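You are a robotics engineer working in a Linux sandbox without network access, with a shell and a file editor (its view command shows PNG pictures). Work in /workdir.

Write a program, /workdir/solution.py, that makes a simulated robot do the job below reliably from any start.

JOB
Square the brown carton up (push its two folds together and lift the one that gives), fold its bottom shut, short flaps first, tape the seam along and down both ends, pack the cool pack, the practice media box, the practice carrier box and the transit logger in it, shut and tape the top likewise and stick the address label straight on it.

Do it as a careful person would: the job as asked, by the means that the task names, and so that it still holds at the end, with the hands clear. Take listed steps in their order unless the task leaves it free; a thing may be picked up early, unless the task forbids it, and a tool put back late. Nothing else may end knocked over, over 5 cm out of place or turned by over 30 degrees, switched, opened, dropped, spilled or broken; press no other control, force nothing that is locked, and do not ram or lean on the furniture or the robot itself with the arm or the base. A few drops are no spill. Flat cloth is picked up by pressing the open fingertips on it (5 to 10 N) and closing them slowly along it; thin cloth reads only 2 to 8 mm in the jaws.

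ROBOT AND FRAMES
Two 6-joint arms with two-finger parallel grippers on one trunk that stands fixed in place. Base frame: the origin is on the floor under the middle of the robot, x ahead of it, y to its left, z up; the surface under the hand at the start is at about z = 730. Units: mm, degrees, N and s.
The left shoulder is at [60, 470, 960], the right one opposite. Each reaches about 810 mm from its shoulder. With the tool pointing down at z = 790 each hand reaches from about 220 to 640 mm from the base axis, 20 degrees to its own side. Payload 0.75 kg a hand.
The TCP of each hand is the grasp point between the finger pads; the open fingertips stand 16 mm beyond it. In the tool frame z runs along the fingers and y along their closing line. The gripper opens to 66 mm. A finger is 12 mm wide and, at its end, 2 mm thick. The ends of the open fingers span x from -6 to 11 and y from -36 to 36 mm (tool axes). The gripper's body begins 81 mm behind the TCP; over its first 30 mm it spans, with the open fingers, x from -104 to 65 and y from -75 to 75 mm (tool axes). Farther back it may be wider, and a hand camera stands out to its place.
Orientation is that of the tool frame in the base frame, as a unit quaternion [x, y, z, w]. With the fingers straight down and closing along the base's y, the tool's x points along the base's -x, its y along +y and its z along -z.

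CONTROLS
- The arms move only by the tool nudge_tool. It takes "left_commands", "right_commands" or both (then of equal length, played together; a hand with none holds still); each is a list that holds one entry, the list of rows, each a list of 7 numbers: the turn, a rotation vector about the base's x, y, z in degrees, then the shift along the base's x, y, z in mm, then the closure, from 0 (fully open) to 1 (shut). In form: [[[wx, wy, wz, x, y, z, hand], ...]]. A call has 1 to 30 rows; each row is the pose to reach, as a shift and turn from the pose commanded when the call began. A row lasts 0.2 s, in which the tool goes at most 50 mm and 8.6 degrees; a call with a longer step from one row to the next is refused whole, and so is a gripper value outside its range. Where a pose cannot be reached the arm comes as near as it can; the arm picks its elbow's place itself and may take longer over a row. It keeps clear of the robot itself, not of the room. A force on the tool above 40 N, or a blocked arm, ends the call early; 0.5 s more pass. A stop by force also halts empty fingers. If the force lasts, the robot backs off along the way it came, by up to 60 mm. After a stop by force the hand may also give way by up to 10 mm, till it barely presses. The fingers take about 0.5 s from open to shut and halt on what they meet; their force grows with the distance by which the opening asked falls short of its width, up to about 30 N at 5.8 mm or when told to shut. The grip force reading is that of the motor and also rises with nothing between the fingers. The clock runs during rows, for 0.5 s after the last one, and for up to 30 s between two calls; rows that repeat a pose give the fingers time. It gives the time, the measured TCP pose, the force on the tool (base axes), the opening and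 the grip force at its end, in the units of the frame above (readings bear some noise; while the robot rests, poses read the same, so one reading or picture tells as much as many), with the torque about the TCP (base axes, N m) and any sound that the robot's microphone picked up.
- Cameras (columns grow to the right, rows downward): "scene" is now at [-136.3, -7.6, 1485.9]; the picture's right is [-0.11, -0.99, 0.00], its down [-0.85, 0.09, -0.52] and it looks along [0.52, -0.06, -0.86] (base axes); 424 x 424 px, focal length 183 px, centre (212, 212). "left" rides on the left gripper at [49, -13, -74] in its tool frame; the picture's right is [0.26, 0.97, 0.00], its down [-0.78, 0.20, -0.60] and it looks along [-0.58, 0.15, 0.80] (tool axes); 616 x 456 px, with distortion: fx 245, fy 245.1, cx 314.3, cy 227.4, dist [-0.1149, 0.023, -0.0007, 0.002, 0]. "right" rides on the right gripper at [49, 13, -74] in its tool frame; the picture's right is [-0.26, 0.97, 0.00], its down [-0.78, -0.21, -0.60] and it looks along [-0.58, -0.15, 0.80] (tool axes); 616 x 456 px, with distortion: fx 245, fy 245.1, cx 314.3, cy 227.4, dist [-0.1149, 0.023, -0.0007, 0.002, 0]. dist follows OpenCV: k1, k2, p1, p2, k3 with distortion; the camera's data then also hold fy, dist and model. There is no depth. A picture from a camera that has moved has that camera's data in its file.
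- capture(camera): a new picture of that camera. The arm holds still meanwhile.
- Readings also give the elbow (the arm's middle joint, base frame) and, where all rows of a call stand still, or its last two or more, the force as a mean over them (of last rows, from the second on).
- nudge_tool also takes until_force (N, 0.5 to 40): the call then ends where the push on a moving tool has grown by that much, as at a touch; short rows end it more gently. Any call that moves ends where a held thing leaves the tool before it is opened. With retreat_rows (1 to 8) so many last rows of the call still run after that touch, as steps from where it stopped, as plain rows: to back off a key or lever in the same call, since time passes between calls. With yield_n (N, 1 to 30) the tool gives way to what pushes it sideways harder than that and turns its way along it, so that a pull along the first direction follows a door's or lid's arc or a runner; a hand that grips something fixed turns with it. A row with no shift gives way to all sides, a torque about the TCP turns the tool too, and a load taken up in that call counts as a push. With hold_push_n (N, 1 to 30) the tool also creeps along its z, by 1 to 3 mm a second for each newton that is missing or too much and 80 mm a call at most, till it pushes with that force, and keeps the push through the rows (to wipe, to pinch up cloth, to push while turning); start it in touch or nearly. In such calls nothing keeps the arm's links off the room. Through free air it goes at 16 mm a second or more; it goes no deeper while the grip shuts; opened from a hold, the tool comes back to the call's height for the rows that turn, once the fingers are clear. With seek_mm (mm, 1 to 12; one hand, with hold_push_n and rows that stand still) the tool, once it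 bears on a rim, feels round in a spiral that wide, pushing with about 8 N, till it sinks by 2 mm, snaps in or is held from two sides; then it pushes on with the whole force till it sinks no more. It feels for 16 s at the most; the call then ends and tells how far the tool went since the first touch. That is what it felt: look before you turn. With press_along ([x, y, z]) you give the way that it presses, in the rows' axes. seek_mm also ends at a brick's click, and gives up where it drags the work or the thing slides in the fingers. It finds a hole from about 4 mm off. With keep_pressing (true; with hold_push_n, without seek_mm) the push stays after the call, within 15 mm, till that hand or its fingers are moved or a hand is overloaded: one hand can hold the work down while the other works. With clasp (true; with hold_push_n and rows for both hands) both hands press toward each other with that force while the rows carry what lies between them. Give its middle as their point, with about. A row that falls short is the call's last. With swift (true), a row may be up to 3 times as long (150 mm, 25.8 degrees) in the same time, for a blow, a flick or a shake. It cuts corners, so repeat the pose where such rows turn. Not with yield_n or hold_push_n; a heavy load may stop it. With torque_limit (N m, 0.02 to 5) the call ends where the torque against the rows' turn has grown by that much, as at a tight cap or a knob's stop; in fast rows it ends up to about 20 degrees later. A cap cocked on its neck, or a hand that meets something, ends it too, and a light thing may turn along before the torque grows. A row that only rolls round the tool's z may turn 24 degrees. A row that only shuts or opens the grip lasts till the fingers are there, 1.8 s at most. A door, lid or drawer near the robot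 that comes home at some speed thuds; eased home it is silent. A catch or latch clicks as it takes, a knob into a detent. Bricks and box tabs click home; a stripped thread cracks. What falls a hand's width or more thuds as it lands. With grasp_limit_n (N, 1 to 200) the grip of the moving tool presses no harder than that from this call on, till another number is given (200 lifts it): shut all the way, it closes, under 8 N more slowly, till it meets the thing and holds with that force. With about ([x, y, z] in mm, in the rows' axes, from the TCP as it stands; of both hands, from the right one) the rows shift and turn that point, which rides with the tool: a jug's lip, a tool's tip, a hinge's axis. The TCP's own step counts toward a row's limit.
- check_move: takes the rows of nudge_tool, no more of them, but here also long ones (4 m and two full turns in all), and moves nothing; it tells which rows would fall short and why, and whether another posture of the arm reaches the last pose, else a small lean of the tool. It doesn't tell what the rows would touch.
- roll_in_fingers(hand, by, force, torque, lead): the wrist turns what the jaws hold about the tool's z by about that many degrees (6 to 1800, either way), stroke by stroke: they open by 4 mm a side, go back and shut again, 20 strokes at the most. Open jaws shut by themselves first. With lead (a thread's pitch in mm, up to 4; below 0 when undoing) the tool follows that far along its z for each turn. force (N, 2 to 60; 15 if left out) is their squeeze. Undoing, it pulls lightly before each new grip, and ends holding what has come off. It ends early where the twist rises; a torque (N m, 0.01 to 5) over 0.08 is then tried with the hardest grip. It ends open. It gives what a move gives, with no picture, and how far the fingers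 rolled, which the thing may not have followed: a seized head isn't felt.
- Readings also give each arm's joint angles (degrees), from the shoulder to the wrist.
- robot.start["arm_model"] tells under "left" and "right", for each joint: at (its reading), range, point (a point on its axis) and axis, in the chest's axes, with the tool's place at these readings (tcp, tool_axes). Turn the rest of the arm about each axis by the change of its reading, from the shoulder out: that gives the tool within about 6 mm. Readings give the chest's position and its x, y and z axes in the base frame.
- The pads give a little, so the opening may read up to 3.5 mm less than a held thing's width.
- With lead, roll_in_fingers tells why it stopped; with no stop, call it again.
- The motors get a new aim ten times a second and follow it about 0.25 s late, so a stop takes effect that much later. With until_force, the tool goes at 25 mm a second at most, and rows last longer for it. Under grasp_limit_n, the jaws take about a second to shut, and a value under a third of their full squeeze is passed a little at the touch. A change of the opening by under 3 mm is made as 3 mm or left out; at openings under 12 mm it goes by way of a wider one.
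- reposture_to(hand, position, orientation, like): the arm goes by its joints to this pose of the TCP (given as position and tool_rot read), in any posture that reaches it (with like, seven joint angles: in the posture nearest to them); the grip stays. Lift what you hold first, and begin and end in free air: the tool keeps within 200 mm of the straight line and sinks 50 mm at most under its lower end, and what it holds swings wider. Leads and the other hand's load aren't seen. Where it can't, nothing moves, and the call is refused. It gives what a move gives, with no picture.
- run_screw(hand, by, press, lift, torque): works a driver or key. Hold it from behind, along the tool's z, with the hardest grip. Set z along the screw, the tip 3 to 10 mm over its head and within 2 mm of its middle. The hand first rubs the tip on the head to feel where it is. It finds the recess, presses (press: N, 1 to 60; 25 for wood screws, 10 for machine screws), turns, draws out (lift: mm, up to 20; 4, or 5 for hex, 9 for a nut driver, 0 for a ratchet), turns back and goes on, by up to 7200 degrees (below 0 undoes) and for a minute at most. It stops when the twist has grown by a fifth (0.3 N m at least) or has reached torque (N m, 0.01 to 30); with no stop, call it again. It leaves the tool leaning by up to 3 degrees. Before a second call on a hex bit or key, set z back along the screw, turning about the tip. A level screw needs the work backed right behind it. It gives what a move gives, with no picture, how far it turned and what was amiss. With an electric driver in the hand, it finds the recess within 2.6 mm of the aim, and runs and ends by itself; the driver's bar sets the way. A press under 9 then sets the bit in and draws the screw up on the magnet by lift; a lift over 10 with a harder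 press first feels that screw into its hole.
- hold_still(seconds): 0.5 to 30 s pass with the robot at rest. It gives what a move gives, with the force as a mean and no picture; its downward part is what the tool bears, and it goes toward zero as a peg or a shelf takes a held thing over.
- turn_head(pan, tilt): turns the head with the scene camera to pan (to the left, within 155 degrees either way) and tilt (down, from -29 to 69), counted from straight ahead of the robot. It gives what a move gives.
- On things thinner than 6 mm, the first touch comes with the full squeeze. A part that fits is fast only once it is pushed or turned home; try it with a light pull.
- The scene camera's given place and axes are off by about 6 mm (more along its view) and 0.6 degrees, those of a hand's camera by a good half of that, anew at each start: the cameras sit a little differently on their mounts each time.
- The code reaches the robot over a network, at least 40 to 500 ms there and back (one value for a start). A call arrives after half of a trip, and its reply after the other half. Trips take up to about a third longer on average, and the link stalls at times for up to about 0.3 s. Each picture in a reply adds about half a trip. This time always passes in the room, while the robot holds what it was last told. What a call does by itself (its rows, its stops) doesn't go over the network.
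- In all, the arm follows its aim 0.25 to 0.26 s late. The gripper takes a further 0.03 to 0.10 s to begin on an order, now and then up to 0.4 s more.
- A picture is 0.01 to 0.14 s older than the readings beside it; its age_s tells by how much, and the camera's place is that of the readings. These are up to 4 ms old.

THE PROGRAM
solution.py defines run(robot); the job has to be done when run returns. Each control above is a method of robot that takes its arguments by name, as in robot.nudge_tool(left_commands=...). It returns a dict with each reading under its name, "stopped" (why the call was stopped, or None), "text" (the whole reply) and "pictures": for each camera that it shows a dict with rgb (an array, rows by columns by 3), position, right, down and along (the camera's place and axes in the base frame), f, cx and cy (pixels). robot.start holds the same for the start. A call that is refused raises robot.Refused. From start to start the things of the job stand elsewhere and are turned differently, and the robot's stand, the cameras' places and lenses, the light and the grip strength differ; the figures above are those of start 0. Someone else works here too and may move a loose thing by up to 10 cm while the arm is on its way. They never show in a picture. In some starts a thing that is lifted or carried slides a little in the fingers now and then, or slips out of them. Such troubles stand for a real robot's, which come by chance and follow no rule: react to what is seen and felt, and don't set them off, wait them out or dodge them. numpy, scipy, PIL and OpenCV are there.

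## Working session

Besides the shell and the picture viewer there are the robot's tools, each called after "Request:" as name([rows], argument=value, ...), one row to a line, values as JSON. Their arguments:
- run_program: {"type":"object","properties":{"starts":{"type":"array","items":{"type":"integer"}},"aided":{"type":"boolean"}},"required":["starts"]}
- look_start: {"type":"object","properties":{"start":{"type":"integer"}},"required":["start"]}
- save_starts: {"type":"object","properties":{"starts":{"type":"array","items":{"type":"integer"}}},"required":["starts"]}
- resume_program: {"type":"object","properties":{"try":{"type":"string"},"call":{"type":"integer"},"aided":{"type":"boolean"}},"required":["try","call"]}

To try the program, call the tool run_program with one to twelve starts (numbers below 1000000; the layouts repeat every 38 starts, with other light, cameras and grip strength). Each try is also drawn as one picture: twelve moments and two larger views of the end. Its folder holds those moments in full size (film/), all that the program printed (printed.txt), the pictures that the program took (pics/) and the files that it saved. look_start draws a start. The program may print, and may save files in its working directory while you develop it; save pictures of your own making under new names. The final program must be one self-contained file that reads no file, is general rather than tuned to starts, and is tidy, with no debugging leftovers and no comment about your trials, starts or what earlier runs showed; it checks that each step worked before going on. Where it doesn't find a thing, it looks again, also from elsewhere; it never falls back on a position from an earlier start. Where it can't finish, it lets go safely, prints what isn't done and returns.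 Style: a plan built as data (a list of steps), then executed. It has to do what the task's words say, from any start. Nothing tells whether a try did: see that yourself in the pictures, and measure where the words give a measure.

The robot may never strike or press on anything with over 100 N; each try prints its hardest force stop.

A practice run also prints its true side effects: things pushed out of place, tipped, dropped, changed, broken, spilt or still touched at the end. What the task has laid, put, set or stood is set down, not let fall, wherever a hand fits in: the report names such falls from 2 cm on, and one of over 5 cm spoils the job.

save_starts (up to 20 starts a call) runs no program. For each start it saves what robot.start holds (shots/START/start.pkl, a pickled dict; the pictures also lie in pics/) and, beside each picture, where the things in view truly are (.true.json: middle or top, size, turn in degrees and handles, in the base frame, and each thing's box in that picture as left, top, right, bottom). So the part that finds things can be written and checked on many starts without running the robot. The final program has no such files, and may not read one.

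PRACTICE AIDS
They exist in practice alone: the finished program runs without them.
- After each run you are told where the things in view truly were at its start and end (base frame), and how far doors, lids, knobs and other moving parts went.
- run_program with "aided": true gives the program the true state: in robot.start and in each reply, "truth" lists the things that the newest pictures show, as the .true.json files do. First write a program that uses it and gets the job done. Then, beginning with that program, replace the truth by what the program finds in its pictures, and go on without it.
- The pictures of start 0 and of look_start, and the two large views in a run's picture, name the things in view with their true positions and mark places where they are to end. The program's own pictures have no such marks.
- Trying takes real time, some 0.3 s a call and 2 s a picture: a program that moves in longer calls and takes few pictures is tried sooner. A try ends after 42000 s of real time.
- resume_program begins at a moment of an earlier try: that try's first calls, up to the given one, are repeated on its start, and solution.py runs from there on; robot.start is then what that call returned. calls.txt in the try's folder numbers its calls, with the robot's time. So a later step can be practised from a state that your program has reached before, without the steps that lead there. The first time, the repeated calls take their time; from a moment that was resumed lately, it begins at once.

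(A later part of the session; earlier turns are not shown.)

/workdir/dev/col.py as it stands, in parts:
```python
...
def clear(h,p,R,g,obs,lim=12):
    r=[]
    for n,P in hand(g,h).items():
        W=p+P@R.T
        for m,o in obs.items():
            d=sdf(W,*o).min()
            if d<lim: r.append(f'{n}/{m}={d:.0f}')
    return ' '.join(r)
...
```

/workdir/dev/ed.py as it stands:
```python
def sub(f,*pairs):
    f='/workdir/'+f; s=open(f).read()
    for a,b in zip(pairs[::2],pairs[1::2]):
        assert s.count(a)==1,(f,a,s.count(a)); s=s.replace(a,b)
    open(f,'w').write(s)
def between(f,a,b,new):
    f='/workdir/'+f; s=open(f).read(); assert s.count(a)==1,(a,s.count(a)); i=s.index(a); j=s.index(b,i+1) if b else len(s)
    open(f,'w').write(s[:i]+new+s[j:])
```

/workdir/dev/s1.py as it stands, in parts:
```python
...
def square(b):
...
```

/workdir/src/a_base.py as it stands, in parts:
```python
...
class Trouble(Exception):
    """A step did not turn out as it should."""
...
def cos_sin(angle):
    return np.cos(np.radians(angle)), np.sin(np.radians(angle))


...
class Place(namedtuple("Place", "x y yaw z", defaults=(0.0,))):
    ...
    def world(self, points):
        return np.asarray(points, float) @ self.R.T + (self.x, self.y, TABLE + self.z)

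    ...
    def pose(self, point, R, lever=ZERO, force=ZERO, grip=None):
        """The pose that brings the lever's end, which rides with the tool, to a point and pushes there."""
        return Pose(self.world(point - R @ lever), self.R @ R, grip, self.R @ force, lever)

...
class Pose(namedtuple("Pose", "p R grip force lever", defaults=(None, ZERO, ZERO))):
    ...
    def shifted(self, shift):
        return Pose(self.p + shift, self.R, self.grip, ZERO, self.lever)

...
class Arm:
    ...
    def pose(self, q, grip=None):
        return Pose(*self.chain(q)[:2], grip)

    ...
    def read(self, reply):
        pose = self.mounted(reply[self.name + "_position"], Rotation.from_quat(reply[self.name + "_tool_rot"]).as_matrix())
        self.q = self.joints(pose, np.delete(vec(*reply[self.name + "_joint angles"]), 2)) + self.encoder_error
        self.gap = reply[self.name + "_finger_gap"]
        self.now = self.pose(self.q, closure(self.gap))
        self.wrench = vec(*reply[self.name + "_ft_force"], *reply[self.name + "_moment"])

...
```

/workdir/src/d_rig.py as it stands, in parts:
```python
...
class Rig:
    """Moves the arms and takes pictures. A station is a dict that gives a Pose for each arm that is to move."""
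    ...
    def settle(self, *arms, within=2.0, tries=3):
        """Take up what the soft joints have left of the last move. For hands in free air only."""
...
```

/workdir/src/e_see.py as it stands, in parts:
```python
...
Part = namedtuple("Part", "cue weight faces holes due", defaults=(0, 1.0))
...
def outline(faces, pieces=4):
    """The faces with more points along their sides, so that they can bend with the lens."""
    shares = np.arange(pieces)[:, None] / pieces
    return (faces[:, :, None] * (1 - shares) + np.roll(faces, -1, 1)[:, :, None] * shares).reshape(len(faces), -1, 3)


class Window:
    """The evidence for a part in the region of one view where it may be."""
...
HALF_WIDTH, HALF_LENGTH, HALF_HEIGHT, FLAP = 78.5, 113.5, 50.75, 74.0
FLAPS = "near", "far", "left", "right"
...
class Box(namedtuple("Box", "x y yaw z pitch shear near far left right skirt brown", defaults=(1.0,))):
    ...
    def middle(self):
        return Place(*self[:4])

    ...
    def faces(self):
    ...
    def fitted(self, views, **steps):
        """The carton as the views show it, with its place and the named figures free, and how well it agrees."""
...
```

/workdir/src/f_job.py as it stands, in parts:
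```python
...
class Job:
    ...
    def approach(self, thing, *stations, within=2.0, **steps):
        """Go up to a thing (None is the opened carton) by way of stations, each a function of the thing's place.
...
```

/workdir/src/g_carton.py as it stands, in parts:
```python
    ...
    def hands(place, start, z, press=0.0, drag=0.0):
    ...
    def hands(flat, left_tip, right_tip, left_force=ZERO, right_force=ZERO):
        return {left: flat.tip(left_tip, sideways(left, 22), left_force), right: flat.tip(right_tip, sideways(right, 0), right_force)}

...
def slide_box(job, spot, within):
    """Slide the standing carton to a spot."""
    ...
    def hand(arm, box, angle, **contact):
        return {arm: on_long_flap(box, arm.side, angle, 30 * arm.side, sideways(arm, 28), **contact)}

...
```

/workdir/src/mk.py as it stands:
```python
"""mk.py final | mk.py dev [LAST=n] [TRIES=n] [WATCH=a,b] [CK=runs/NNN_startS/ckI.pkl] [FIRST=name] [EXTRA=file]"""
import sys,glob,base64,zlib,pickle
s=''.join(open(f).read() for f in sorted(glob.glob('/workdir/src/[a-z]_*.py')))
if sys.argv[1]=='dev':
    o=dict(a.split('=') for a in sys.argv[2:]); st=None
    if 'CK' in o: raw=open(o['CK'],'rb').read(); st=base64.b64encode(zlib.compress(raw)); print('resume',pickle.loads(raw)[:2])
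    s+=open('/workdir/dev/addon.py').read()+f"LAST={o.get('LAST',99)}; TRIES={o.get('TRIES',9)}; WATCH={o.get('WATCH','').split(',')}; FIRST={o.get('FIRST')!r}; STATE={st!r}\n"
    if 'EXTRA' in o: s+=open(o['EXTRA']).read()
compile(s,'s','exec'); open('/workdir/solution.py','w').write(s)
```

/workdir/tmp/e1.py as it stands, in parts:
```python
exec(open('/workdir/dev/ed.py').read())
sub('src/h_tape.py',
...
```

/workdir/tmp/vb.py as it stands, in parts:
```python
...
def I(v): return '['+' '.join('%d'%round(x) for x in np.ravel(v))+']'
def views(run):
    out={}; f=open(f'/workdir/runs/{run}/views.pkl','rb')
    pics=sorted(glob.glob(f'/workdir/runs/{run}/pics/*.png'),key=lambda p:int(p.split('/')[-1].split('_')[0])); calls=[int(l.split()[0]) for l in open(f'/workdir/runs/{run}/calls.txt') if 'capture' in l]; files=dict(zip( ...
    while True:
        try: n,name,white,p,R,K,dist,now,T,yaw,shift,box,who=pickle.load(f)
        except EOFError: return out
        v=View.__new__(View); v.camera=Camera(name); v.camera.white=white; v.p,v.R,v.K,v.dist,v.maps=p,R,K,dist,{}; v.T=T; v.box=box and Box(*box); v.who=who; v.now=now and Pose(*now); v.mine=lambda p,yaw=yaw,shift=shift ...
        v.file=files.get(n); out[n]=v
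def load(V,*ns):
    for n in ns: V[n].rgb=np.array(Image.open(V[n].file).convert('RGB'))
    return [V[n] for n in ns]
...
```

```bash
cd /workdir && sed -n '/^def inspect/,$p' src/g_carton.py; sed -n '/== 5/,$p' runs/105_start52/log.txt | grep -v "^[0-9]* [0-9]* [ts] " | cut -c1-150 | head -60
```

```text
def inspect(job):
    """Look at the carton from both ends. Flaps are taken to be folded no farther than the pictures prove."""
    job.travel({arm: job.box.lid.tip((0, 185 * arm.side, 55), sideways(arm, 80)) for arm in job.rig.arms})
    views, free = job.rig.look("scene", *job.rig.arms), dict.fromkeys(FLAPS, 24)
    box, agreement = job.box.fitted(views, **free)
    if agreement < 0.9:
        raise Trouble("the carton does not stand as it should")
    upright = box._replace(near=min(box.near, 0), far=min(box.far, 0))
    least = box if job.taped else upright.fitted(views, x=0, y=0, yaw=0, near=16, far=16)[0]
    job.box = box._replace(**{flap: min(getattr(box, flap), getattr(least, flap), 90) for flap in FLAPS})
    return views


def spread_flaps(job):
    """Bend the long flaps outward, to let the hand in."""
    rig = job.rig

    def hands(box, angle, back=0.0, up=0.0):
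        c, s = cos_sin(angle)
        station = {}
        for arm in rig.arms:
            mirror = vec(-arm.side, 1, 1)
            outward = vec(c, 0, -s) * mirror
            point = vec(75 + 55 * s, 0, 55 * c + up) * mirror - outward * (back + 4)
            R = rot_y(arm.side * (12 - angle / 10)) @ sideways(arm, 40)
            station[arm] = box.rim.tip(point, R, ZERO if back else outward * 4.5, SHUT)
        return station

    box = job.approach(None, lambda box: hands(box, 0, 16, 70))
    rig.move(hands(box, 0, 16), speed=25)
    rig.settle(*rig.arms)
    rig.move(*(hands(box, angle) for angle in (0, 15, 30, 45)), speed=8)
    rig.move(hands(box, 5, 10), hands(box, 0, 12, 70), speed=15)
    job.box = box._replace(near=-14, far=-14)
    inspect(job)
    if max(job.box.near, job.box.far) > -6:
        raise Trouble("the long flaps do not stay apart")


def fold_short_flaps(job):
    rig = job.rig

    def hands(box, angle, out=0.0, up=0.0):
        radius = np.interp(angle, (30, 60, 90, 120), (55, 52, 42, 36)) + up
        lean = np.interp(angle, (0, 30, 60, 90, 120), (78, 55, 30, 22, 18))
        c, s = cos_sin(angle)
        off = out + 3 + 5 * abs(cos_sin(angle + lean)[0])
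        push = 0 if out else (40 + 1.5 * angle) / radius
        return {arm: box.rim.tip((0, arm.side * (110 - radius * s + off * c), radius * c + off * s - 3.75), sideways(arm, lean),
                                 -push * vec(0, arm.side * c, s)) for arm in rig.arms}

    slide_box(job, job.folding_spot, 30)
    box = job.approach(None, lambda box: hands(box, 0, 60, 20), lambda box: hands(box, 0, 22), shear=3, near=8, far=8)
    rig.move(*(hands(box, angle) for angle in range(0, 91, 10)), speed=8, turn=4)
    rig.move(hands(box, 108), speed=4)
    rig.move(hands(box, 90), hands(box, 60), hands(box, 45, 20), hands(box, 40, 50, 80), speed=15)
    job.box = box._replace(left=50, right=50, shear=np.clip(box.shear, -2.4, 2.4))
    inspect(job)
    if min(job.box.left, job.box.right) < 33:
        raise Trouble("the short flaps do not stay folded")


def on_long_flap(box, side, angle, y, R, radius=56.0, off=0.0, press=0.0, finger=0):
    """Fingertips on the outside of the near (-1) or far (1) long flap, bending it to the angle, or off it."""
    c, s = cos_sin(angle)
    outward = vec(side * c, 0, s)
    point = vec(side * (77 - radius * s), y, radius * c) + outward * (3 + off)
    force = ZERO if off else -outward * min(45 + 2.9 * angle, 226) / radius - Z * press
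    return box.rim.tip(point, R, force, OPEN if finger else SHUT, finger)


def fold_far_flap(job):
    """Both hands hold the short flaps down while the right one rolls the far flap over them; the left one creases it."""
    rig, (left, right) = job.rig, job.rig.arms

    def near_hand(box, point, lean=55, force=ZERO):
        return {left: box.rim.tip(point, rot_z(-14) @ sideways(left, lean), force)}

    def far_hand(box, point, roll=0, force=ZERO):
        return {right: box.rim.tip(point, rot_y(-min(1.1 * roll, 22)) @ sideways(right, 52) @ rot_z(-roll), force, finger=-1)}

    def astride(box, y, z):
        near, far = (55 * cos_sin(min(fold, 0))[1] for fold in (box.near, box.far))
        return {**near_hand(box, (near - 74, y, z + 5)), **far_hand(box, (34 - far, -y, z))}

    def crease(angle, radius=56, **contact):
        return {left: on_long_flap(box, 1, angle, 25, sideways(left, 12), radius, finger=-1, **contact)}

    if job.box.far > LOCKING:
        return
    slide_box(job, job.folding_spot, 35)
    box = job.approach(None, lambda box: astride(box, 120, 110), near=8, far=8)
    rig.move(astride(box, 84, 50), speed=20)
    rig.move({**near_hand(box, (-74, 84, 26)), **far_hand(box, (25, -86, 22))}, speed=8)
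    rig.settle(left, right, tries=2)
    rig.move({**near_hand(box, (-74, 84, -8), force=(0, 0, -10)), **far_hand(box, (25, -86, -8), 0, (0, 0, -11))}, speed=8)
    rig.move(*(far_hand(box, (25, -86, -8), roll, (-roll / 30, 0, -11)) for roll in (20, 40, 57)), turn=4)
    rig.move(near_hand(box, (-70, 84, 90), 40), crease(45, off=35), speed=15)
    rig.move(crease(45, off=12), speed=12)
    rig.settle(left)
    rig.move(crease(45), crease(60, press=1.5), speed=6)
    rig.bear_down(left)
    rig.move(*(far_hand(box, (x, -86, -8), roll, (0, 0, -1)) for x, roll in ((20, 40), (18, 18))), turn=4)
    rig.move(far_hand(box, (14, -90, 8), 18), far_hand(box, (5, -140, 16), 18), speed=6)
    rig.move({**crease(75, 54, press=2), **far_hand(box, (5, -160, 25), 18)}, crease(90, 52, press=5), speed=6)
    rig.move(crease(70, 54), crease(45, off=5), near_hand(box, (5, 45, 90), 25), speed=12)
    job.box = box._replace(far=47, left=88, right=88)
    inspect(job)
    if job.box.far <= LOCKING:
        raise Trouble("the far flap does not stay over the short ones")


def fold_near_flap(job):
    """The left hand holds the far flap and with it the carton down, the right one folds."""
    rig, (left, right) = job.rig, job.rig.arms

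    def hand(arm, box, angle, **contact):
        return {arm: on_long_flap(box, arm.side, angle, 30 * arm.side, sideways(arm, 28), **contact)}

    def hands(box, off):
        return {**hand(left, box, box.far, off=off), **hand(right, box, box.near, off=off + 8)}

    def sweep(arm, start, press):
        return [hand(arm, box, angle, radius=62 - angle / 9, press=press * (angle == 90)) for angle in np.linspace(start, 90, 6)]

    slide_box(job, job.folding_spot, 40)
    box = job.approach(None, lambda box: {arm: pose.shifted(Z * 40) for arm, pose in hands(box, 20).items()}, near=6, far=6)
    rig.move(hands(box, 12), speed=15)
    rig.settle(left, right, tries=2)
    rig.move(*sweep(left, box.far, 6), *sweep(right, box.near, 3), speed=7)
    rig.move(*({**hand(left, box, angle, off=off), **hand(right, box, angle, off=off)} for angle, off in ((70, 0), (45, 8), (30, 50))),
             speed=12)
    job.box = box._replace(near=47, far=47)
    inspect(job)
    if min(job.box.near, job.box.far) < 38:
        raise Trouble("the long flaps spring back too far")
== 5 fold the far bottom flap call 152 clock 208 01:27:23
  box [367 -40 7 126] s-2 [-1 -2 53 49] 0.98 T[367 -40 8 126] p90 r-0 s-2 lb54 rb51
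157 213 m fold_far_flap:1484 l[-75 84 55]e[0 0 0] r[69 -82 51]e[-1 2 1]  
158 214 m fold_far_flap:1485 l[-73 84 28]e[1 0 2] r[58 -85 22]e[-1 1 0]  
159 216 m fold_far_flap:1487 l[-74 87 -9]e[0 3 -1] r[58 -84 -8]e[-1 2 0]  
160 221 m fold_far_flap:1488 l[-73 87 -10]e[1 3 -2] r[30 -65 24]e[-3 3 4]  
161 225 m fold_far_flap:1489 l[32 26 66]e[2 1 0] r[30 -65 24]e[-4 3 4]  
162 226 m fold_far_flap:1490 l[15 25 48]e[1 0 -2] r[30 -65 24]e[-4 4 4]  
164 228 m fold_far_flap:1492 l[-3 25 35]e[1 0 5]b[3 -10 15 -2 -11 1] r[28 -64 23]e[-6 4 3]g63  
165 229 m bear_down:532 l[-10 24 23]e[-6 -1 -7]b[3 -10 15 -2 -11 1] r[28 -64 23]e[-6 4 3]g63  
166 232 m fold_far_flap:1494 l[-13 25 21]e[-9 0 -10]b[3 -10 15 -2 -11 1] r[47 -78 18]e[2 2 7]  
167 235 m fold_far_flap:1495 l[-14 25 20]e[-10 0 -10]b[3 -10 15 -2 -11 1] r[31 -133 33]e[-2 0 -1]  
168 237 m fold_far_flap:1496 l[-13 26 3]e[-4 1 0]b[3 -10 15 -2 -11 1] r[31 -153 43]e[-2 0 -1]  
169 240 m fold_far_flap:1497 l[3 46 90]e[-2 1 0]b[3 -10 15 -2 -11 1] r[31 -153 43]e[-2 0 -1]  
  box [364 -35 9 126] s-2 [-4 48 88 90] 0.98 T[366 -38 9 126] p90 r-0 s-3 bb45 lb84 rb88
  box [364 -35 9 126] s-2 [-8 48 88 90] 0.98 T[366 -38 9 126] p90 r-0 s-3 bb45 lb84 rb88
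== 6 fold the near bottom flap call 174 clock 246 01:28:08
  box [366 -37 8 126] s-2 [-2 54 88 90] 0.98 T[366 -38 9 126] p90 r-0 s-3 bb45 lb84 rb88
179 253 m fold_near_flap:1519 l[40 30 46]e[0 0 1]g0 r[-101 -29 53]e[0 1 -2]g0  
182 261 m fold_near_flap:1521 l[47 41 2]e[22 11 -1]g0F[6 2 22] r[-32 -26 4]e[-7 4 1]g0  
183 264 m fold_near_flap:1522 l[94 31 75]e[-1 1 0]g0 r[-97 -30 77]e[-2 0 2]g0  
  box [325 -56 24 126] s-2 [44 38 88 82] 0.99 T[328 -62 24 126] p90 r-0 s-2 bb38 fb45 lb88 rb87
  box [325 -56 24 126] s-2 [43 38 88 82] 0.99 T[328 -62 24 126] p90 r-0 s-2 bb38 fb45 lb88 rb87
!! the long flaps spring back too far
188 270 m let_go:2050 l[95 182 50]e[0 1 -3] r[-8 -175 57]e[0 0 0]  
189 272 m let_go:2051 l[101 205 65]e[-1 1 0] r[-14 -198 72]e[0 1 2]  
190 273 m let_go:2052 l[110 228 90]e[-3 1 -1] r[-26 -221 92]e[-1 0 1]  
  box [327 -55 23 126] s-0 [43 38 88 82] 0.99 T[328 -62 24 126] p90 r-0 s-2 bb38 fb45 lb88 rb87
  box [326 -60 24 126] s-0 [48 41 88 90] 0.98 T[328 -62 24 126] p90 r-0 s-2 bb38 fb45 lb88 rb87
  box [326 -60 24 126] s-0 [47 41 88 90] 0.98 T[328 -62 24 126] p90 r-0 s-2 bb38 fb45 lb88 rb87
  box [327 -64 24 126] s-0 [47 41 88 90] 0.98 T[328 -62 24 126] p90 r-0 s-2 bb38 fb45 lb88 rb87
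203 296 m slide_box:1352 l[-1 136 -31]e[-1 -1 1] r[-2 -137 -22]e[-1 1 0]  
  box [327 -67 23 126] s-0 [47 41 88 90] 0.98 T[328 -62 24 126] p90 r-0 s-2 bb38 fb45 lb88 rb87
207 299 m slide_box:1354 l[0 114 -28]e[1 -1 3] r[-1 -114 -23]e[0 2 -1]  
208 302 m slide_box:1355 l[81 117 -27]e[-4 0 0] r[5 -99 -19]e[1 0 0]  
209 303 m slide_box:1356 l[83 116 -28]e[-3 -1 3] r[5 -99 -23]e[0 0 -1]  
210 305 m slide_box:1357 l[104 169 40]e[-1 1 1] r[-14 -150 47]e[1 1 0]  
  box [360 -43 3 126] s-0 [47 41 88 90] 0.99 T[364 -42 3 126] p90 r-0 s-0 bb38 fb45 lb86 rb86
  box [363 -41 3 126] s-0 [49 44 88 90] 0.99 T[364 -42 3 126] p90 r0 s-0 bb38 fb45 lb86 rb86
219 317 m fold_near_flap:1519 l[49 29 49]e[0 -1 -2]g0 r[-50 -29 53]e[0 1 -1]g0  
221 324 m fold_near_flap:1521 l[25 29 4]e[0 -1 1]g0b[1 -6 7 -3 -6 1] r[-24 -30 4]e[1 0 1]g0  
222 327 m fold_near_flap:1522 l[95 31 76]e[0 1 1]g0b[1 -6 7 -3 -6 1] r[-96 -32 73]e[-1 -2 -2]g0  
  box [347 -38 7 126] s-0 [50 50 81 84] 0.98 T[349 -42 6 126] p90 r-0 s-0 bb49 fb49 lb86 rb86
  box [347 -38 7 126] s-0 [-131 50 81 84] 0.98 T[349 -42 6 126] p90 r-0 s-0 bb49 fb49 lb86 rb86
!! the long flaps spring back too far
227 333 m let_go:2050 l[24 183 54]e[-2 1 0] r[2 -189 55]e[0 0 -1]  
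228 334 m let_go:2051 l[25 208 67]e[-3 2 0] r[0 -213 69]e[-1 0 1]  
229 336 m let_go:2052 l[28 232 91]e[-3 1 0] r[-3 -237 91]e[-1 1 1]  
  box [349 -42 7 126] s5 [-131 50 81 84] 0.96 T[349 -43 6 126] p90 r-0 s-0 bb49 fb49 lb86 rb86
  box [349 -38 6 126] s5 [-137 55 94 102] 0.98 T[349 -43 6 126] p90 r-0 s-0 bb49 fb49 lb86 rb86
  box [349 -38 6 126] s5 [-135 54 94 102] 0.98 T[349 -43 6 126] p90 r-0 s-0 bb49 fb49 lb86 rb86
  box [349 -30 4 126] s5 [-254 54 90 90] 0.99 T[351 -26 3 126] p90 r-0 s-0 bb49 fb49 lb86 rb86
242 356 m fold_near_flap:1519 l[39 28 45]e[-1 -2 0]g0 r[-17 -31 5]e[0 -1 -1]g0  
  STOP 245 stopped in row 29 (right hand): the force on the tool passed its limit at 43 N (the readings are from after the stop); the commanded pose i
!! stopped in row 29 (right hand): the force on the tool passed its limit at 43 N
246 366 m let_go:2050 l[71 47 32]e[7 2 7]g10 r[0 -20 -9]e[-2 2 0]g12  
247 367 m let_go:2051 l[59 59 53]e[-3 2 -1]g12 r[-4 -34 21]e[-3 2 2]g12  
248 369 m let_go:2052 l[63 81 84]e[-1 -1 5]g12 r[-5 -58 81]e[-3 3 1]g12  
  box [422 9 22 126] s3 [-254 54 90 90] 0.98 T[423 7 21 126] p90 r0 s-1 bb40 fb48 lb87 rb87
  box [422 9 21 126] s3 [-311 43 78 79] 0.97 T[423 7 21 126] p90 r0 s-1 bb40 fb48 lb87 rb87
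```

```bash
cd /workdir && sed -n '/^class Box/,$p' src/e_see.py; grep -n "LOCKING =" src/*.py; for f in runs/10[2-5]*/log.txt; do grep -h "m fold_near_flap" $f | awk 'NR%3==2' | sed 's/.*fold_near_flap:[0-9]* //; s/g0[^r]*//g' | tr '\n' '|'; echo; done | tr -s '\n' | paste - - | cut -c1-200
```

```text
class Box(namedtuple("Box", "x y yaw z pitch shear near far left right skirt brown", defaults=(1.0,))):
    """The opened carton: its middle, its turn about its own y, its upper flaps' folds, its lower half's length, its share of brown."""

    @property
    def middle(self):
        return Place(*self[:4])

    @property
    def rim(self):
        return Place(self.x, self.y, self.yaw, self.z + HALF_HEIGHT)

    @property
    def lid(self):
        return Place(self.x, self.y, self.yaw, self.z + ON_BOTTOM)

    def resting(self):
        """Lying on its side, it is the lower the more it is out of square."""
        return self._replace(z=HALF_WIDTH * cos_sin(self.shear)[0]) if self.pitch else self

    def faces(self):
        across, along = rot_z(self.shear) @ X * HALF_WIDTH, Y * HALF_LENGTH
        faces = []
        for middle, half, fold, top in ((-across, along, self.near, 51), (across, -along, self.far, 51),
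                                        (along, across, self.left, 47), (-along, -across, self.right, 47)):
            c, s = cos_sin(fold)
            edge = np.array([middle - half, middle + half]) + Z * top
            faces.append([*edge, *(edge[::-1] - Z * (top + self.skirt))])
            faces.append([*edge, *(edge[::-1] + FLAP * (c * Z + s * unit(np.cross(half, Z))))])
        return np.array(faces) @ rot_y(self.pitch).T

    def block(self):
        points = self.faces().reshape(-1, 3)
        return Block(self.middle, points.min(0), points.max(0))

    def holds(self, place, margin=0.0):
        x, y, _ = abs(self.middle.local(place.world(ZERO)))
        return x < HALF_WIDTH - margin and y < HALF_LENGTH - margin

    def fitted(self, views, **steps):
        """The carton as the views show it, with its place and the named figures free, and how well it agrees."""
        def model(*values):
            trial = Box(*values).resting()
            return [Part("brown", 1, trial.middle.world(trial.faces()), due=self.brown)]

        box, steps = self, [{"x": 8, "y": 8, "yaw": 4, **steps}.get(field, 0) for field in self._fields]
        for _ in range(5):
            values, agreement = fit(model, box, steps, views, pull=6)
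            box, before = Box(*values).resting(), box
            if box.middle.distance(before.middle) < 15:
                break
        return box, agreement
src/g_carton.py:239:LOCKING = 19  # from this fold on, a long flap keeps the short ones down
l[28 29 4]e[3 -1 1]r[-29 -26 3]e[-4 4 0]|l[22 30 3]e[-3 0 0]r[-27 -28 3]e[-2 2 0]|	l[28 29 2]e[3 -1 -1]r[-27 -28 3]e[-2 2 0]|l[22 30 2]e[-3 0 -1]r[-29 -28 2]e[-4 2 -1]|
l[29 30 4]e[4 0 1]r[-27 -28 3]e[-2 2 0]|l[24 32 3]e[-1 2 0]r[-26 -30 2]e[-1 0 -1]|	l[31 30 2]e[6 0 -1]r[-28 -28 3]e[-3 2 0]|l[23 29 2]e[-2 -1 -1]r[-26 -29 2]e[-1 1 -1]|
l[36 31 3]e[11 1 0]r[-27 -27 4]e[-2 3 1]|l[23 30 3]e[-2 0 0]r[-26 -29 3]e[-1 1 0]|	l[49 41 1]e[24 11 -2]r[-35 -24 4]e[-10 6 1]|l[22 30 2]e[-3 0 -1]r[-27 -28 3]e[-2 2 0]|
l[28 30 2]e[3 0 -1]r[-28 -28 2]e[-3 2 -1]|l[22 29 1]e[-3 -1 -2]r[-27 -30 1]e[-2 0 -2]|	l[28 33 2]e[3 3 -1]r[-27 -27 2]e[-2 3 -1]|l[23 30 2]e[-2 0 -1]r[-26 -29 2]e[-1 1 -1]|
l[27 29 3]e[2 -1 0]r[-28 -28 2]e[-3 2 -1]|	l[27 29 3]e[2 -1 0]r[-28 -26 3]e[-3 4 0]|
l[31 30 3]e[6 0 0]r[-29 -26 3]e[-4 4 0]|	l[27 30 2]e[2 0 -1]r[-26 -28 2]e[-1 2 -1]|
l[32 32 5]e[7 2 2]r[-30 -26 5]e[-5 4 2]|	l[28 29 5]e[3 -1 2]r[-31 -24 5]e[-6 6 2]|
l[32 30 5]e[7 0 2]r[-30 -25 5]e[-5 5 2]|	l[26 28 4]e[1 -2 1]r[-26 -28 3]e[-1 2 0]|
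l[28 28 2]e[3 -2 -1]r[-26 -29 3]e[-1 1 0]|	l[27 32 2]e[2 2 -1]r[-28 -27 3]e[-3 3 0]|
l[28 29 2]e[3 -1 -1]r[-27 -27 3]e[-2 3 0]|	l[30 28 4]e[5 -2 1]r[-29 -27 3]e[-4 3 0]|
l[28 30 3]e[3 0 0]r[-28 -26 2]e[-3 4 -1]|	l[24 30 4]e[-1 0 1]r[-26 -29 4]e[-1 1 1]|
l[28 30 3]e[3 0 0]r[-27 -27 3]e[-2 3 0]|l[22 30 2]e[-3 0 -1]r[-27 -29 2]e[-2 1 -1]|	l[33 31 6]e[8 1 3]r[-27 -28 5]e[-2 2 2]|l[25 31 6]e[0 1 3]r[-28 -28 4]e[-3 2 1]|
l[27 30 2]e[2 0 -1]r[-31 -25 1]e[-6 5 -2]|l[22 29 2]e[-3 -1 -1]r[-26 -29 1]e[-1 1 -2]|	l[29 30 4]e[4 0 1]r[-29 -28 4]e[-4 2 1]|l[23 30 3]e[-2 0 0]r[-25 -29 3]e[0 1 0]|
l[28 31 2]e[3 1 -1]r[-26 -28 3]e[-1 2 0]|l[20 30 1]e[-5 0 -2]r[-26 -29 2]e[-1 1 -1]|	l[28 30 2]e[3 0 -1]r[-27 -28 1]e[-2 2 -2]|l[21 31 1]e[-4 1 -2]r[-25 -30 1]e[0 0 -2]|
l[47 41 2]e[22 11 -1]r[-32 -26 4]e[-7 4 1]|l[25 29 4]e[0 -1 1]r[-24 -30 4]e[1 0 1]|	l[26 29 2]e[1 -1 -1]r[-26 -27 2]e[-1 3 -1]|l[22 30 1]e[-3 0 -2]r[-25 -29 2]e[0 1 -1]|
l[29 30 4]e[4 0 1]r[-27 -26 3]e[-2 4 0]|l[23 32 4]e[-2 2 1]r[-28 -29 3]e[-3 1 0]|	l[27 31 2]e[2 1 -1]r[-27 -27 3]e[-2 3 0]|l[21 30 1]e[-4 0 -2]r[-27 -30 2]e[-2 0 -1]|
l[26 28 4]e[1 -2 1]r[-29 -27 3]e[-4 3 0]|l[24 31 3]e[-1 1 0]r[-28 -29 2]e[-3 1 -1]|	l[27 29 4]e[2 -1 1]r[-28 -28 3]e[-3 2 0]|l[24 31 3]e[-1 1 0]r[-27 -30 2]e[-2 0 -1]|
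```

```bash
cd /workdir && grep -A3 "m fold_near_flap" runs/102_start5/log.txt | head -5 | cut -c1-150; grep -B3 "m fold_near_flap" runs/102_start5/log.txt | head -3 | cut -c1-150; grep -B1 -A2 "m fold_near_flap" runs/099_start17/log.txt | head -7 | cut -c1-150
cat > dev/x_split.py <<'E'
_mv=Rig.move
def move(s,*st,**k):
    for x in st: _mv(s,x,**k)
Rig.move=move
E
python3 src/mk.py dev WATCH=fold_near_flap CK=runs/105_start52/ck6.pkl EXTRA=dev/x_split.py LAST=6 TRIES=1
```

```text
187 332 m fold_near_flap:1512 l[47 29 50]e[0 -1 1]g0 r[-99 -30 55]e[1 0 -1]g0  
187 332 s fold_near_flap:1513 l[47 29 50]e[0 -1 1]g0 r[-99 -30 55]e[1 0 -1]g0  
189 340 m fold_near_flap:1514 l[28 30 2]e[3 0 -1]g0 r[-28 -28 2]e[-3 2 -1]g0  
190 344 m fold_near_flap:1515 l[95 32 75]e[1 2 0]g0 r[-95 -30 74]e[0 0 -1]g0  
191 348 t inspect:1387 l[0 185 59]e[0 0 2] r[0 -185 59]e[0 0 2]  
== 6 fold the near bottom flap call 182 clock 324 23:34:20
183 328 t fold_near_flap:1511 l[54 30 94]e[2 0 -1]g0 r[-110 -29 92]e[0 1 -3]g0  
  box [369 20 6 126] s-2 [0 47 88 90] 0.99 T[369 19 7 126] p90 r-0 s-2 bb45 lb84 rb88
  box [369 -34 8 126] s2 [-2 57 90 70] 0.98 T[371 -35 10 126] p90 r-0 s-2 bb44 lb84 rb88
241 399 m fold_near_flap:1492 l[39 28 45]e[1 -2 2]g0 r[-102 -31 53]e[-1 -1 -2]g0  
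243 401 s fold_near_flap:1493 l[39 32 39]e[1 2 -4]g0 r[-101 -30 54]e[1 0 -1]g0  
244 408 m fold_near_flap:1494 l[50 42 5]e[25 12 2]g0 r[-31 -24 5]e[-6 6 2]g0F[-4 -5 21]  
245 411 m fold_near_flap:1495 l[95 31 79]e[0 1 4]g0 r[-94 -31 75]e[1 -1 0]g0  
246 415 t inspect:1368 l[1 186 55]e[1 1 -2] r[1 -185 57]e[1 0 1]  
  box [327 -55 25 126] s2 [40 40 91 83] 0.99 T[330 -58 25 126] p90 r0 s-2 bb40 fb43 lb88 rb87
resume ('fold the near bottom flap', 174)
```

Request:
resume_program(try="105_start52", call=174, aided=true)

```text
start 52: the program ran to its end; ended at 282 s after 42 calls; force stops 0; side effects: none; picture: runs/106_start52/film.png
truly, at the start (base frame, mm): brown carton middle [463.0, -82.0, 732.0], turned -86.0 degrees; cool pack middle [310.0, 312.0, 742.0], turned -128.0 degrees; brown carton inside top [418.0, -85.0, 808.0], turned -86.0 degrees; practice media box middle [458.0, 332.0, 749.0], turned -142.0 degrees; practice carrier box middle [512.0, 125.0, 743.0], turned -79.0 degrees; transit logger middle [331.0, 84.0, 739.0], turned 100.0 degrees; address label middle [426.0, -641.0, 806.0], turned -54.0 degrees; brown carton back bottom flap middle [384.0, -237.0, 741.0], turned to 0.0 degrees (shut 90.0, open 0.0); brown carton back wall middle [473.0, -231.0, 741.0], turned to 178.0 degrees (shut 90.0, open 0.0); brown carton front bottom flap middle [374.0, -88.0, 732.0], turned to 0.0 degrees (shut 90.0, open 0.0); brown carton left bottom flap middle [376.0, -52.0, 738.0], turned to 0.0 degrees (shut 90.0, open 0.0); blue tape gun middle [437.0, -417.0, 759.0], turned 10.0 degrees; brown carton back top flap middle [561.0, -226.0, 741.0], turned to 0.0 degrees (shut 90.0, open 0.0); brown carton left wall middle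 [461.0, -47.0, 738.0], turned to 2.0 degrees (shut 90.0, open 0.0); brown carton left top flap middle [545.0, -41.0, 738.0], turned to 0.0 degrees (shut 90.0, open 0.0); carton leaflet middle [744.0, -208.0, 863.0], turned -88.0 degrees
truly, at the end (base frame, mm): brown carton middle [277.0, -48.0, 856.0], turned -78.0 degrees; cool pack middle [310.0, 312.0, 742.0], turned -128.0 degrees; brown carton inside top [353.0, -32.0, 901.0], turned -78.0 degrees; practice media box middle [458.0, 332.0, 749.0], turned -142.0 degrees; practice carrier box middle [564.0, 251.0, 743.0], turned -45.0 degrees; transit logger middle [463.0, 235.0, 739.0], turned -179.0 degrees; address label middle [426.0, -641.0, 806.0], turned -54.0 degrees; brown carton right bottom flap middle [370.0, -107.0, 904.0], turned to 88.7 degrees (shut 90.0, open 0.0); brown carton right wall middle [376.0, -145.0, 856.0], turned to 87.5 degrees (shut 90.0, open 0.0); brown carton left wall middle [330.0, 74.0, 856.0], turned to 87.5 degrees (shut 90.0, open 0.0); brown carton left bottom flap middle [337.0, 36.0, 904.0], turned to 88.6 degrees (shut 90.0, open 0.0); brown carton back bottom flap middle [399.0, -29.0, 930.0], turned to 52.7 degrees (shut 90.0, open 0.0); brown carton front bottom flap middle [304.0, -43.0, 934.0], turned to 46.1 degrees (shut 90.0, open 0.0); brown carton left top flap middle [330.0, 74.0, 772.0], turned to 0.0 degrees (shut 90.0, open 0.0); brown carton right top flap middle [376.0, -145.0, 772.0], turned to 0.1 degrees (shut 90.0, open 0.0); brown carton back wall middle [429.0, -23.0, 856.0], turned to 92.5 degrees (shut 90.0, open 0.0)
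truly, parts that move: brown carton back bottom flap turns from 90 (shut) to 0 (open) degrees: 0 at the start, 0 to 90.3 on the way, 52.7 at the end; brown carton back wall turns from 90 (shut) to 0 (open) degrees: 178 at the start, 45 to 178 on the way, 92.5 at the end; brown carton front bottom flap turns from 90 (shut) to 0 (open) degrees: 0 at the start, 0 to 90.3 on the way, 46.1 at the end; brown carton left bottom flap turns from 90 (shut) to 0 (open) degrees: 0 at the start, 0 to 108.6 on the way, 88.6 at the end; brown carton back top flap turns from 90 (shut) to 0 (open) degrees: 0 at the start, -1.9 to 4.6 on the way, 1.4 at the end; brown carton left wall turns from 90 (shut) to 0 (open) degrees: 2 at the start, 2 to 135 on the way, 87.5 at the end; brown carton left top flap turns from 90 (shut) to 0 (open) degrees: 0 at the start, 0 to 0 on the way, 0 at the end; brown carton right bottom flap turns from 90 (shut) to 0 (open) degrees: 88.6 at the start, 88.6 to 90 on the way, 88.7 at the end
```

```bash
cd /workdir && cut -c1-170 runs/106_start52/log.txt | sed 's/fold_near_flap:[0-9]*//; s/b\[[-0-9 ]*\]//g; s/g0//g'; sed -n '/^def slide_box/,/^def turn_over/p' src/g_carton.py
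```

```text
== 6 fold the near bottom flap call 174 clock 0 02:13:10
175 250 t  l[52 29 95]e[1 -1 1] r[-112 -29 89]e[3 1 -2]  
  box [364 -36 8 126] s-2 [0 56 88 90] 0.99 T[366 -38 9 126] p90 r0 s-3 bb45 lb84 rb88
179 253 m  l[38 29 44]e[-1 -1 0] r[-100 -30 53]e[0 0 -3]  T[365 -38 9 126] p90 r0 s-3 bb45 lb84 rb88
181 254 s  l[38 29 43]e[-1 -1 -1] r[-100 -29 54]e[0 1 -2]  
182 255 m  l[35 31 32]e[2 1 -2] r[-101 -30 54]e[-1 0 -1]  T[355 -39 11 126] p90 r0 s-3 bb50 lb84 rb88
184 256 m  l[29 31 23]e[0 1 -5] r[-101 -29 55]e[-1 1 -1]  T[355 -39 11 126] p90 r-0 s-3 bb63 lb86 rb89
186 258 m  l[26 31 17]e[-1 1 -5] r[-101 -29 55]e[-1 1 -1]  T[355 -39 11 126] p90 r0 s-3 bb72 lb87 rb89
188 259 m  l[25 31 12]e[-1 1 -4] r[-101 -29 55]e[-1 1 -1]  T[355 -39 11 126] p90 r0 s-3 bb80 lb88 rb89
190 260 m  l[24 31 7]e[-1 1 -3] r[-101 -29 55]e[-1 1 -1]  T[355 -39 11 126] p90 r0 s-3 bb88 lb89 rb89
192 261 m  l[27 31 4]e[2 1 1]F[1 -2 25] r[-101 -29 55]e[-1 1 -1]  T[358 -38 11 126] p90 r0 s-3 bb90 lb90 rb90
194 263 m  l[29 31 4]e[4 1 1]F[4 -4 22] r[-84 -28 63]e[-4 2 1]  T[359 -38 11 126] p90 r0 s-3 bb90 fb7 lb90 rb90 bt2
196 264 m  l[31 32 4]e[6 2 1] r[-67 -27 60]e[-6 3 2]  T[362 -38 11 126] p90 r0 s-3 bb90 fb18 lb90 rb90 bt4
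198 266 m  l[31 32 4]e[6 2 1] r[-50 -26 52]e[-4 4 3]  T[362 -38 11 126] p90 r0 s-3 bb90 fb34 lb90 rb90 bt4
200 267 m  l[31 32 4]e[6 2 1] r[-36 -26 38]e[-2 4 2]  T[362 -38 11 126] p90 r0 s-3 bb90 fb54 lb90 rb90 bt4
202 269 m  l[31 31 4]e[6 1 1] r[-28 -27 21]e[-2 3 1]  T[361 -38 11 126] p90 r0 s-3 bb90 fb73 lb90 rb90 bt4
204 270 m  l[30 31 4]e[5 1 1]F[4 -2 23] r[-28 -29 4]e[-3 1 1]  T[361 -38 11 126] p90 r-0 s-3 bb90 fb90 lb90 rb90 bt3
206 272 m  l[24 34 13]e[-1 4 -9] r[-29 -30 20]e[-3 0 -2]  T[358 -39 11 126] p90 r-0 s-2 bb78 fb75 lb89 rb89
208 274 m  l[45 32 47]e[0 2 0] r[-46 -31 47]e[-1 -1 0]  T[357 -40 12 126] p90 r0 s-2 bb52 fb46 lb88 rb88
210 276 m  l[92 32 73]e[-3 2 -2] r[-96 -30 75]e[-1 0 0]  T[357 -40 12 126] p90 r0 s-2 bb52 fb46 lb88 rb88
212 280 t inspect:1394 l[0 186 55]e[0 1 -2] r[-3 -185 59]e[-3 0 2]  
  box [356 -37 12 126] s-2 [47 54 88 85] 0.98 T[357 -40 12 126] p90 r-0 s-2 bb52 fb46 lb88 rb88
  box [356 -37 12 126] s-2 [47 54 88 85] 0.98 T[357 -40 12 126] p90 r-0 s-2 bb52 fb46 lb88 rb88
== 7 tape the bottom call 216 clock 282 02:13:57
def slide_box(job, spot, within):
    """Slide the standing carton to a spot."""
    rig = job.rig

    def hands(middle, gap=0.0):
        relief = np.clip(3 * (job.box.yaw - 18), 0, 45)  # keeps the left wrist off its stops
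        return {arm: clasp(arm, middle, rot_z(job.box.shear), tilt, gap, 0 if gap else 6, Z * (33 - roll / 2), roll, 180)
                for arm, tilt, roll in zip(rig.arms, (16, 26), (relief, 0))}

    for _ in range(3):
        if job.box.middle.distance(spot) < within:
            return
        start = job.approach(None, lambda box: hands(raised(box.middle, 70), 55), lambda box: hands(box.middle, 22)).middle
        end = spot._replace(z=start.z)
        rig.move(hands(start), speed=6)
        rig.move(hands(raised(start, 3)), hands(raised(end, 3)), speed=8, turn=2)
        rig.move(hands(end), speed=5)
        rig.move(hands(end, 25), hands(raised(end, 70), 55), speed=15)
        job.box = job.box._replace(**end._asdict())
        job.see_box()
    if job.box.middle.distance(spot) > 2 * within:
        raise Trouble("the carton does not slide to its spot")


def turn_over(job):
```

```bash
cd /workdir && cat > tmp/e2.py <<'E'
exec(open('/workdir/dev/ed.py').read())
sub('src/g_carton.py','''        return {**hand(left, box, box.far, off=off), **hand(right, box, box.near, off=off + 8)}

    def sweep(arm, start, press):
        return [hand(arm, box, angle, radius=62 - angle / 9, press=press * (angle == 90)) for angle in np.linspace(start, 90, 6)]

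    slide_box(job, job.folding_spot, 40)
    box = job.approach(None, lambda box: {arm: pose.shifted(Z * 40) for arm, pose in hands(box, 20).items()}, near=6, far=6)
    rig.move(hands(box, 12), speed=15)
    rig.settle(left, right, tries=2)
    rig.move(*sweep(left, box.far, 6), *sweep(right, box.near, 3), speed=7)
''','''        return {**hand(left, box, min(box.far, 44), off=off), **hand(right, box, box.near, off=1.6 * off)}

    def sweep(arm, start, press, creased=False):
        return [hand(arm, box, angle, radius=62 - angle / 9, press=press * (angle == 90), off=float(creased and angle < 75))
                for angle in np.linspace(start, 90, 6)]

    slide_box(job, job.folding_spot, 40)
    box = job.approach(None, lambda box: {arm: pose.shifted(Z * 40) for arm, pose in hands(box, 18).items()}, near=6)
    rig.move(hands(box, 12), speed=15)
    rig.settle(left, right, tries=2)
    rig.move(hands(box, 0.5), *sweep(left, 50, 6, creased=True), speed=5)
    rig.move(*sweep(right, box.near, 3), speed=7)
''','''    box, agreement = job.box.fitted(views, **free)
    if agreement < 0.9:
        raise Trouble("the carton does not stand as it should")
    upright = box._replace(near=min(box.near, 0), far=min(box.far, 0))
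    least = box if job.taped else upright.fitted(views, x=0, y=0, yaw=0, near=16, far=16)[0]
    job.box = box._replace(**{flap: min(getattr(box, flap), getattr(least, flap), 90) for flap in FLAPS})
''','''    box, agreement = job.box.fitted(views, **free)
    if agreement < 0.9:
        raise Trouble("the carton does not stand as it should")
    upright = box._replace(near=min(box.near, 0), far=min(box.far, 0))
    least = box if job.taped else upright.fitted(views, x=0, y=0, yaw=0, near=16, far=16)[0]
    job.box = box._replace(**{flap: min(getattr(box, flap), getattr(least, flap), 90) for flap in FLAPS})
''')
sub('src/e_see.py','''        """Lying on its side, it is the lower the more it is out of square."""
        return self._replace(z=HALF_WIDTH * cos_sin(self.shear)[0]) if self.pitch else self
''','''        """No flap stays bent far outward. Lying on its side, the carton is the lower the more it is out of square."""
        box = self._replace(**{flap: max(getattr(self, flap), -30) for flap in FLAPS})
        return box._replace(z=HALF_WIDTH * cos_sin(self.shear)[0]) if self.pitch else box
''')
E
python3 tmp/e2.py; cat > tmp/a3.py <<'E'
exec(open('/workdir/tmp/vb.py').read())
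import re
def score(box,vs,ref):
    part=Part("brown",1,ref.middle.world(ref.faces()))
    return sum(w.score(outline(box.middle.world(box.faces()))) for w in (Window(v,part,80,260) for v in vs) if w.usable)
for run in sys.argv[1:]:
    V=views(run); ns=[n for n in V if V[n].who[0]=='inspect' and V[n].camera.name=='scene']; out=[]
    for n in ns:
        vs=load(V,n,n+1,n+2); b0=V[n].box
        if b0.near>80 or b0.near<-60: continue
        box,a=b0.fitted(vs,**dict.fromkeys(FLAPS,24)); least=box._replace(near=min(box.near,0),far=min(box.far,0)).fitted(vs,x=0,y=0,yaw=0,near=16,far=16)[0]
        T=V[n].T; k='bottom' if b0.z>100 else 'top'; t=[T.get(f'brown carton {w} {k} flap',{}).get('now',999) for w in (('front','back') if b0.z>100 else ('back','front'))]
        e=np.array([box.near,box.far,least.near,least.far])-np.tile(t,2)
        if abs(e).max()>9: out.append(f'{n}:T{I(t)}f{I(box[6:8])}u{I(least[6:8])}d{score(box,vs,box)-score(least,vs,box):.0f}')
        for v in vs: v.maps.clear(); del v.rgb
    print(run,len(ns),*out,flush=True)
E
R=$(ls runs | grep "^10[25]_"); (python3 tmp/a3.py $(echo "$R" | head -11) > tmp/o1 & python3 tmp/a3.py $(echo "$R" | tail -11) > tmp/o2; wait); cat tmp/o1 tmp/o2
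```

```text
102_start0 11
102_start1 13
102_start10 11
102_start12 11
102_start2 12
102_start4 11
102_start5 11
102_start6 11
102_start8 0
102_start9 7
105_start11 9
105_start17 12 170:T[1 0]f[-9 2]u[-7 4]d-17
105_start39 9
105_start41 9
105_start45 9
105_start51 9
105_start52 7 224:T[49 50]f[50 50]u[-30 50]d3432
105_start53 9
105_start56 12
105_start57 9
105_start8 13
105_start9 9
```

```bash
cd /workdir && cat > tmp/e3.py <<'E'
exec(open('/workdir/dev/ed.py').read())
sub('src/g_carton.py','''    upright = box._replace(near=min(box.near, 0), far=min(box.far, 0))
    least = box if job.taped else upright.fitted(views, x=0, y=0, yaw=0, near=16, far=16)[0]
    job.box = box._replace(**{flap: min(getattr(box, flap), getattr(least, flap), 90) for flap in FLAPS})
''','''    if not job.taped:
        upright = box._replace(near=min(box.near, 0), far=min(box.far, 0))
        box = box.or_else(upright.fitted(views, x=0, y=0, yaw=0, near=16, far=16)[0], views)
    job.box = box._replace(**{flap: min(getattr(box, flap), 90) for flap in FLAPS})
''','''"""Look at the carton from both ends. Flaps are taken to be folded no farther than the pictures prove."""''',
'''"""Look at the carton from both ends, to see how far its flaps are folded."""''')
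sub('src/e_see.py','''    def fitted(self, views, **steps):
''','''    def or_else(self, other, views):
        """Whichever of two guesses the views bear out better."""
        def support(box):
            return sum(window.score(outline(box.middle.world(box.faces()))) for window in windows if window.usable)

        windows = [Window(view, Part("brown", 1, self.middle.world(self.faces())), 80, 260) for view in views]
        return max(self, other, key=support)

    def fitted(self, views, **steps):
''')
E
python3 tmp/e3.py; cat dev/tq.sh; grep -n "STOP\|!!\|^== [7]\|^== 17\|bare" runs/105_start8/log.txt runs/105_start17/log.txt runs/105_start56/log.txt | cut -c6-130
```

```text
#!/bin/bash
# usage: tq.sh RUN fromcall tocall
awk -v a=$2 -v b=$3 '/^[0-9]/{on=($1>=a&&$1<=b)} on' /workdir/runs/$1/log.txt | grep -v "^  box" | sed -E 's/^([0-9]+) [0-9]+ [mst] ([a-z_]+):[0-9]*([0-9]{2}) l\[[^r]*r\[[^]]*\]/\1 \2:\3 /; s/T\[([0-9 -]*)\] p.*/B[\1]/; s/b\[[^]]*\]//; s/  +/ /g' | awk '{printf "%s%s", (/^ /?"":"\n"), $0}' | sed -E 's/gun \[([^]]*)\] \[[^]]*\]/gun(\1)/' | cut -c1-${4:-170}; echo
105_start8/log.txt:144:== 7 tape the bottom call 208 clock 328 01:29:37
105_start8/log.txt:249:  bare []
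105_start8/log.txt:405:== 17 tape the top call 551 clock 889 01:41:17
105_start8/log.txt:489:  STOP 660 stopped in row 3 (right hand): the force on the tool passed its limit at 40 N (the readings
105_start8/log.txt:535:!! no tape comes off the gun
105_start8/log.txt:544:  STOP 730 stopped in row 3 (right hand): the force on the tool passed its limit at 40 N (the readings
105_start8/log.txt:554:  STOP 744 stopped in row 3 (right hand): the force on the tool passed its limit at 40 N (the readings
105_start8/log.txt:579:!! Traceback (most recent call last):
105_start8/log.txt:606:!! Traceback (most recent call last):
105_start8/log.txt:633:!! Traceback (most recent call last):
105_start8/log.txt:670:!! Traceback (most recent call last):
105_start17/log.txt:151:== 7 tape the bottom call 210 clock 354 01:29:27
105_start17/log.txt:178:  STOP 254 stopped in row 1 (right hand): the force on the tool passed its limit at 40 N (the reading
105_start17/log.txt:179:!! stopped in row 1 (right hand): the force on the tool passed its limit at 40 N
105_start17/log.txt:263:  STOP 357 stopped in row 3 (right hand): the force on the tool passed its limit at 40 N (the reading
105_start17/log.txt:264:  STOP 358 stopped in row 5 (right hand): the force on the tool passed its limit at 40 N (the reading
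105_start17/log.txt:300:!! no tape comes off the gun
105_start17/log.txt:342:  STOP 476 stopped in row 1 (right hand): the force on the tool passed its limit at 40 N (the reading
105_start17/log.txt:343:!! stopped in row 1 (right hand): the force on the tool passed its limit at 40 N
105_start17/log.txt:459:  bare []
105_start17/log.txt:623:== 17 tape the top call 830 clock 1412 01:51:41
105_start17/log.txt:728:  bare []
105_start56/log.txt:103:== 7 tape the bottom call 154 clock 214 01:27:37
105_start56/log.txt:226:  bare [(90, 0), (102, 0), (113.5, -12)]
105_start56/log.txt:227:!! the tape has gaps
105_start56/log.txt:327:  STOP 447 stopped in row 28 (right hand): the arm was blocked (hand on something outside); the comma
105_start56/log.txt:345:  bare []
105_start56/log.txt:498:== 17 tape the top call 681 clock 959 01:44:18
105_start56/log.txt:621:  bare []
```

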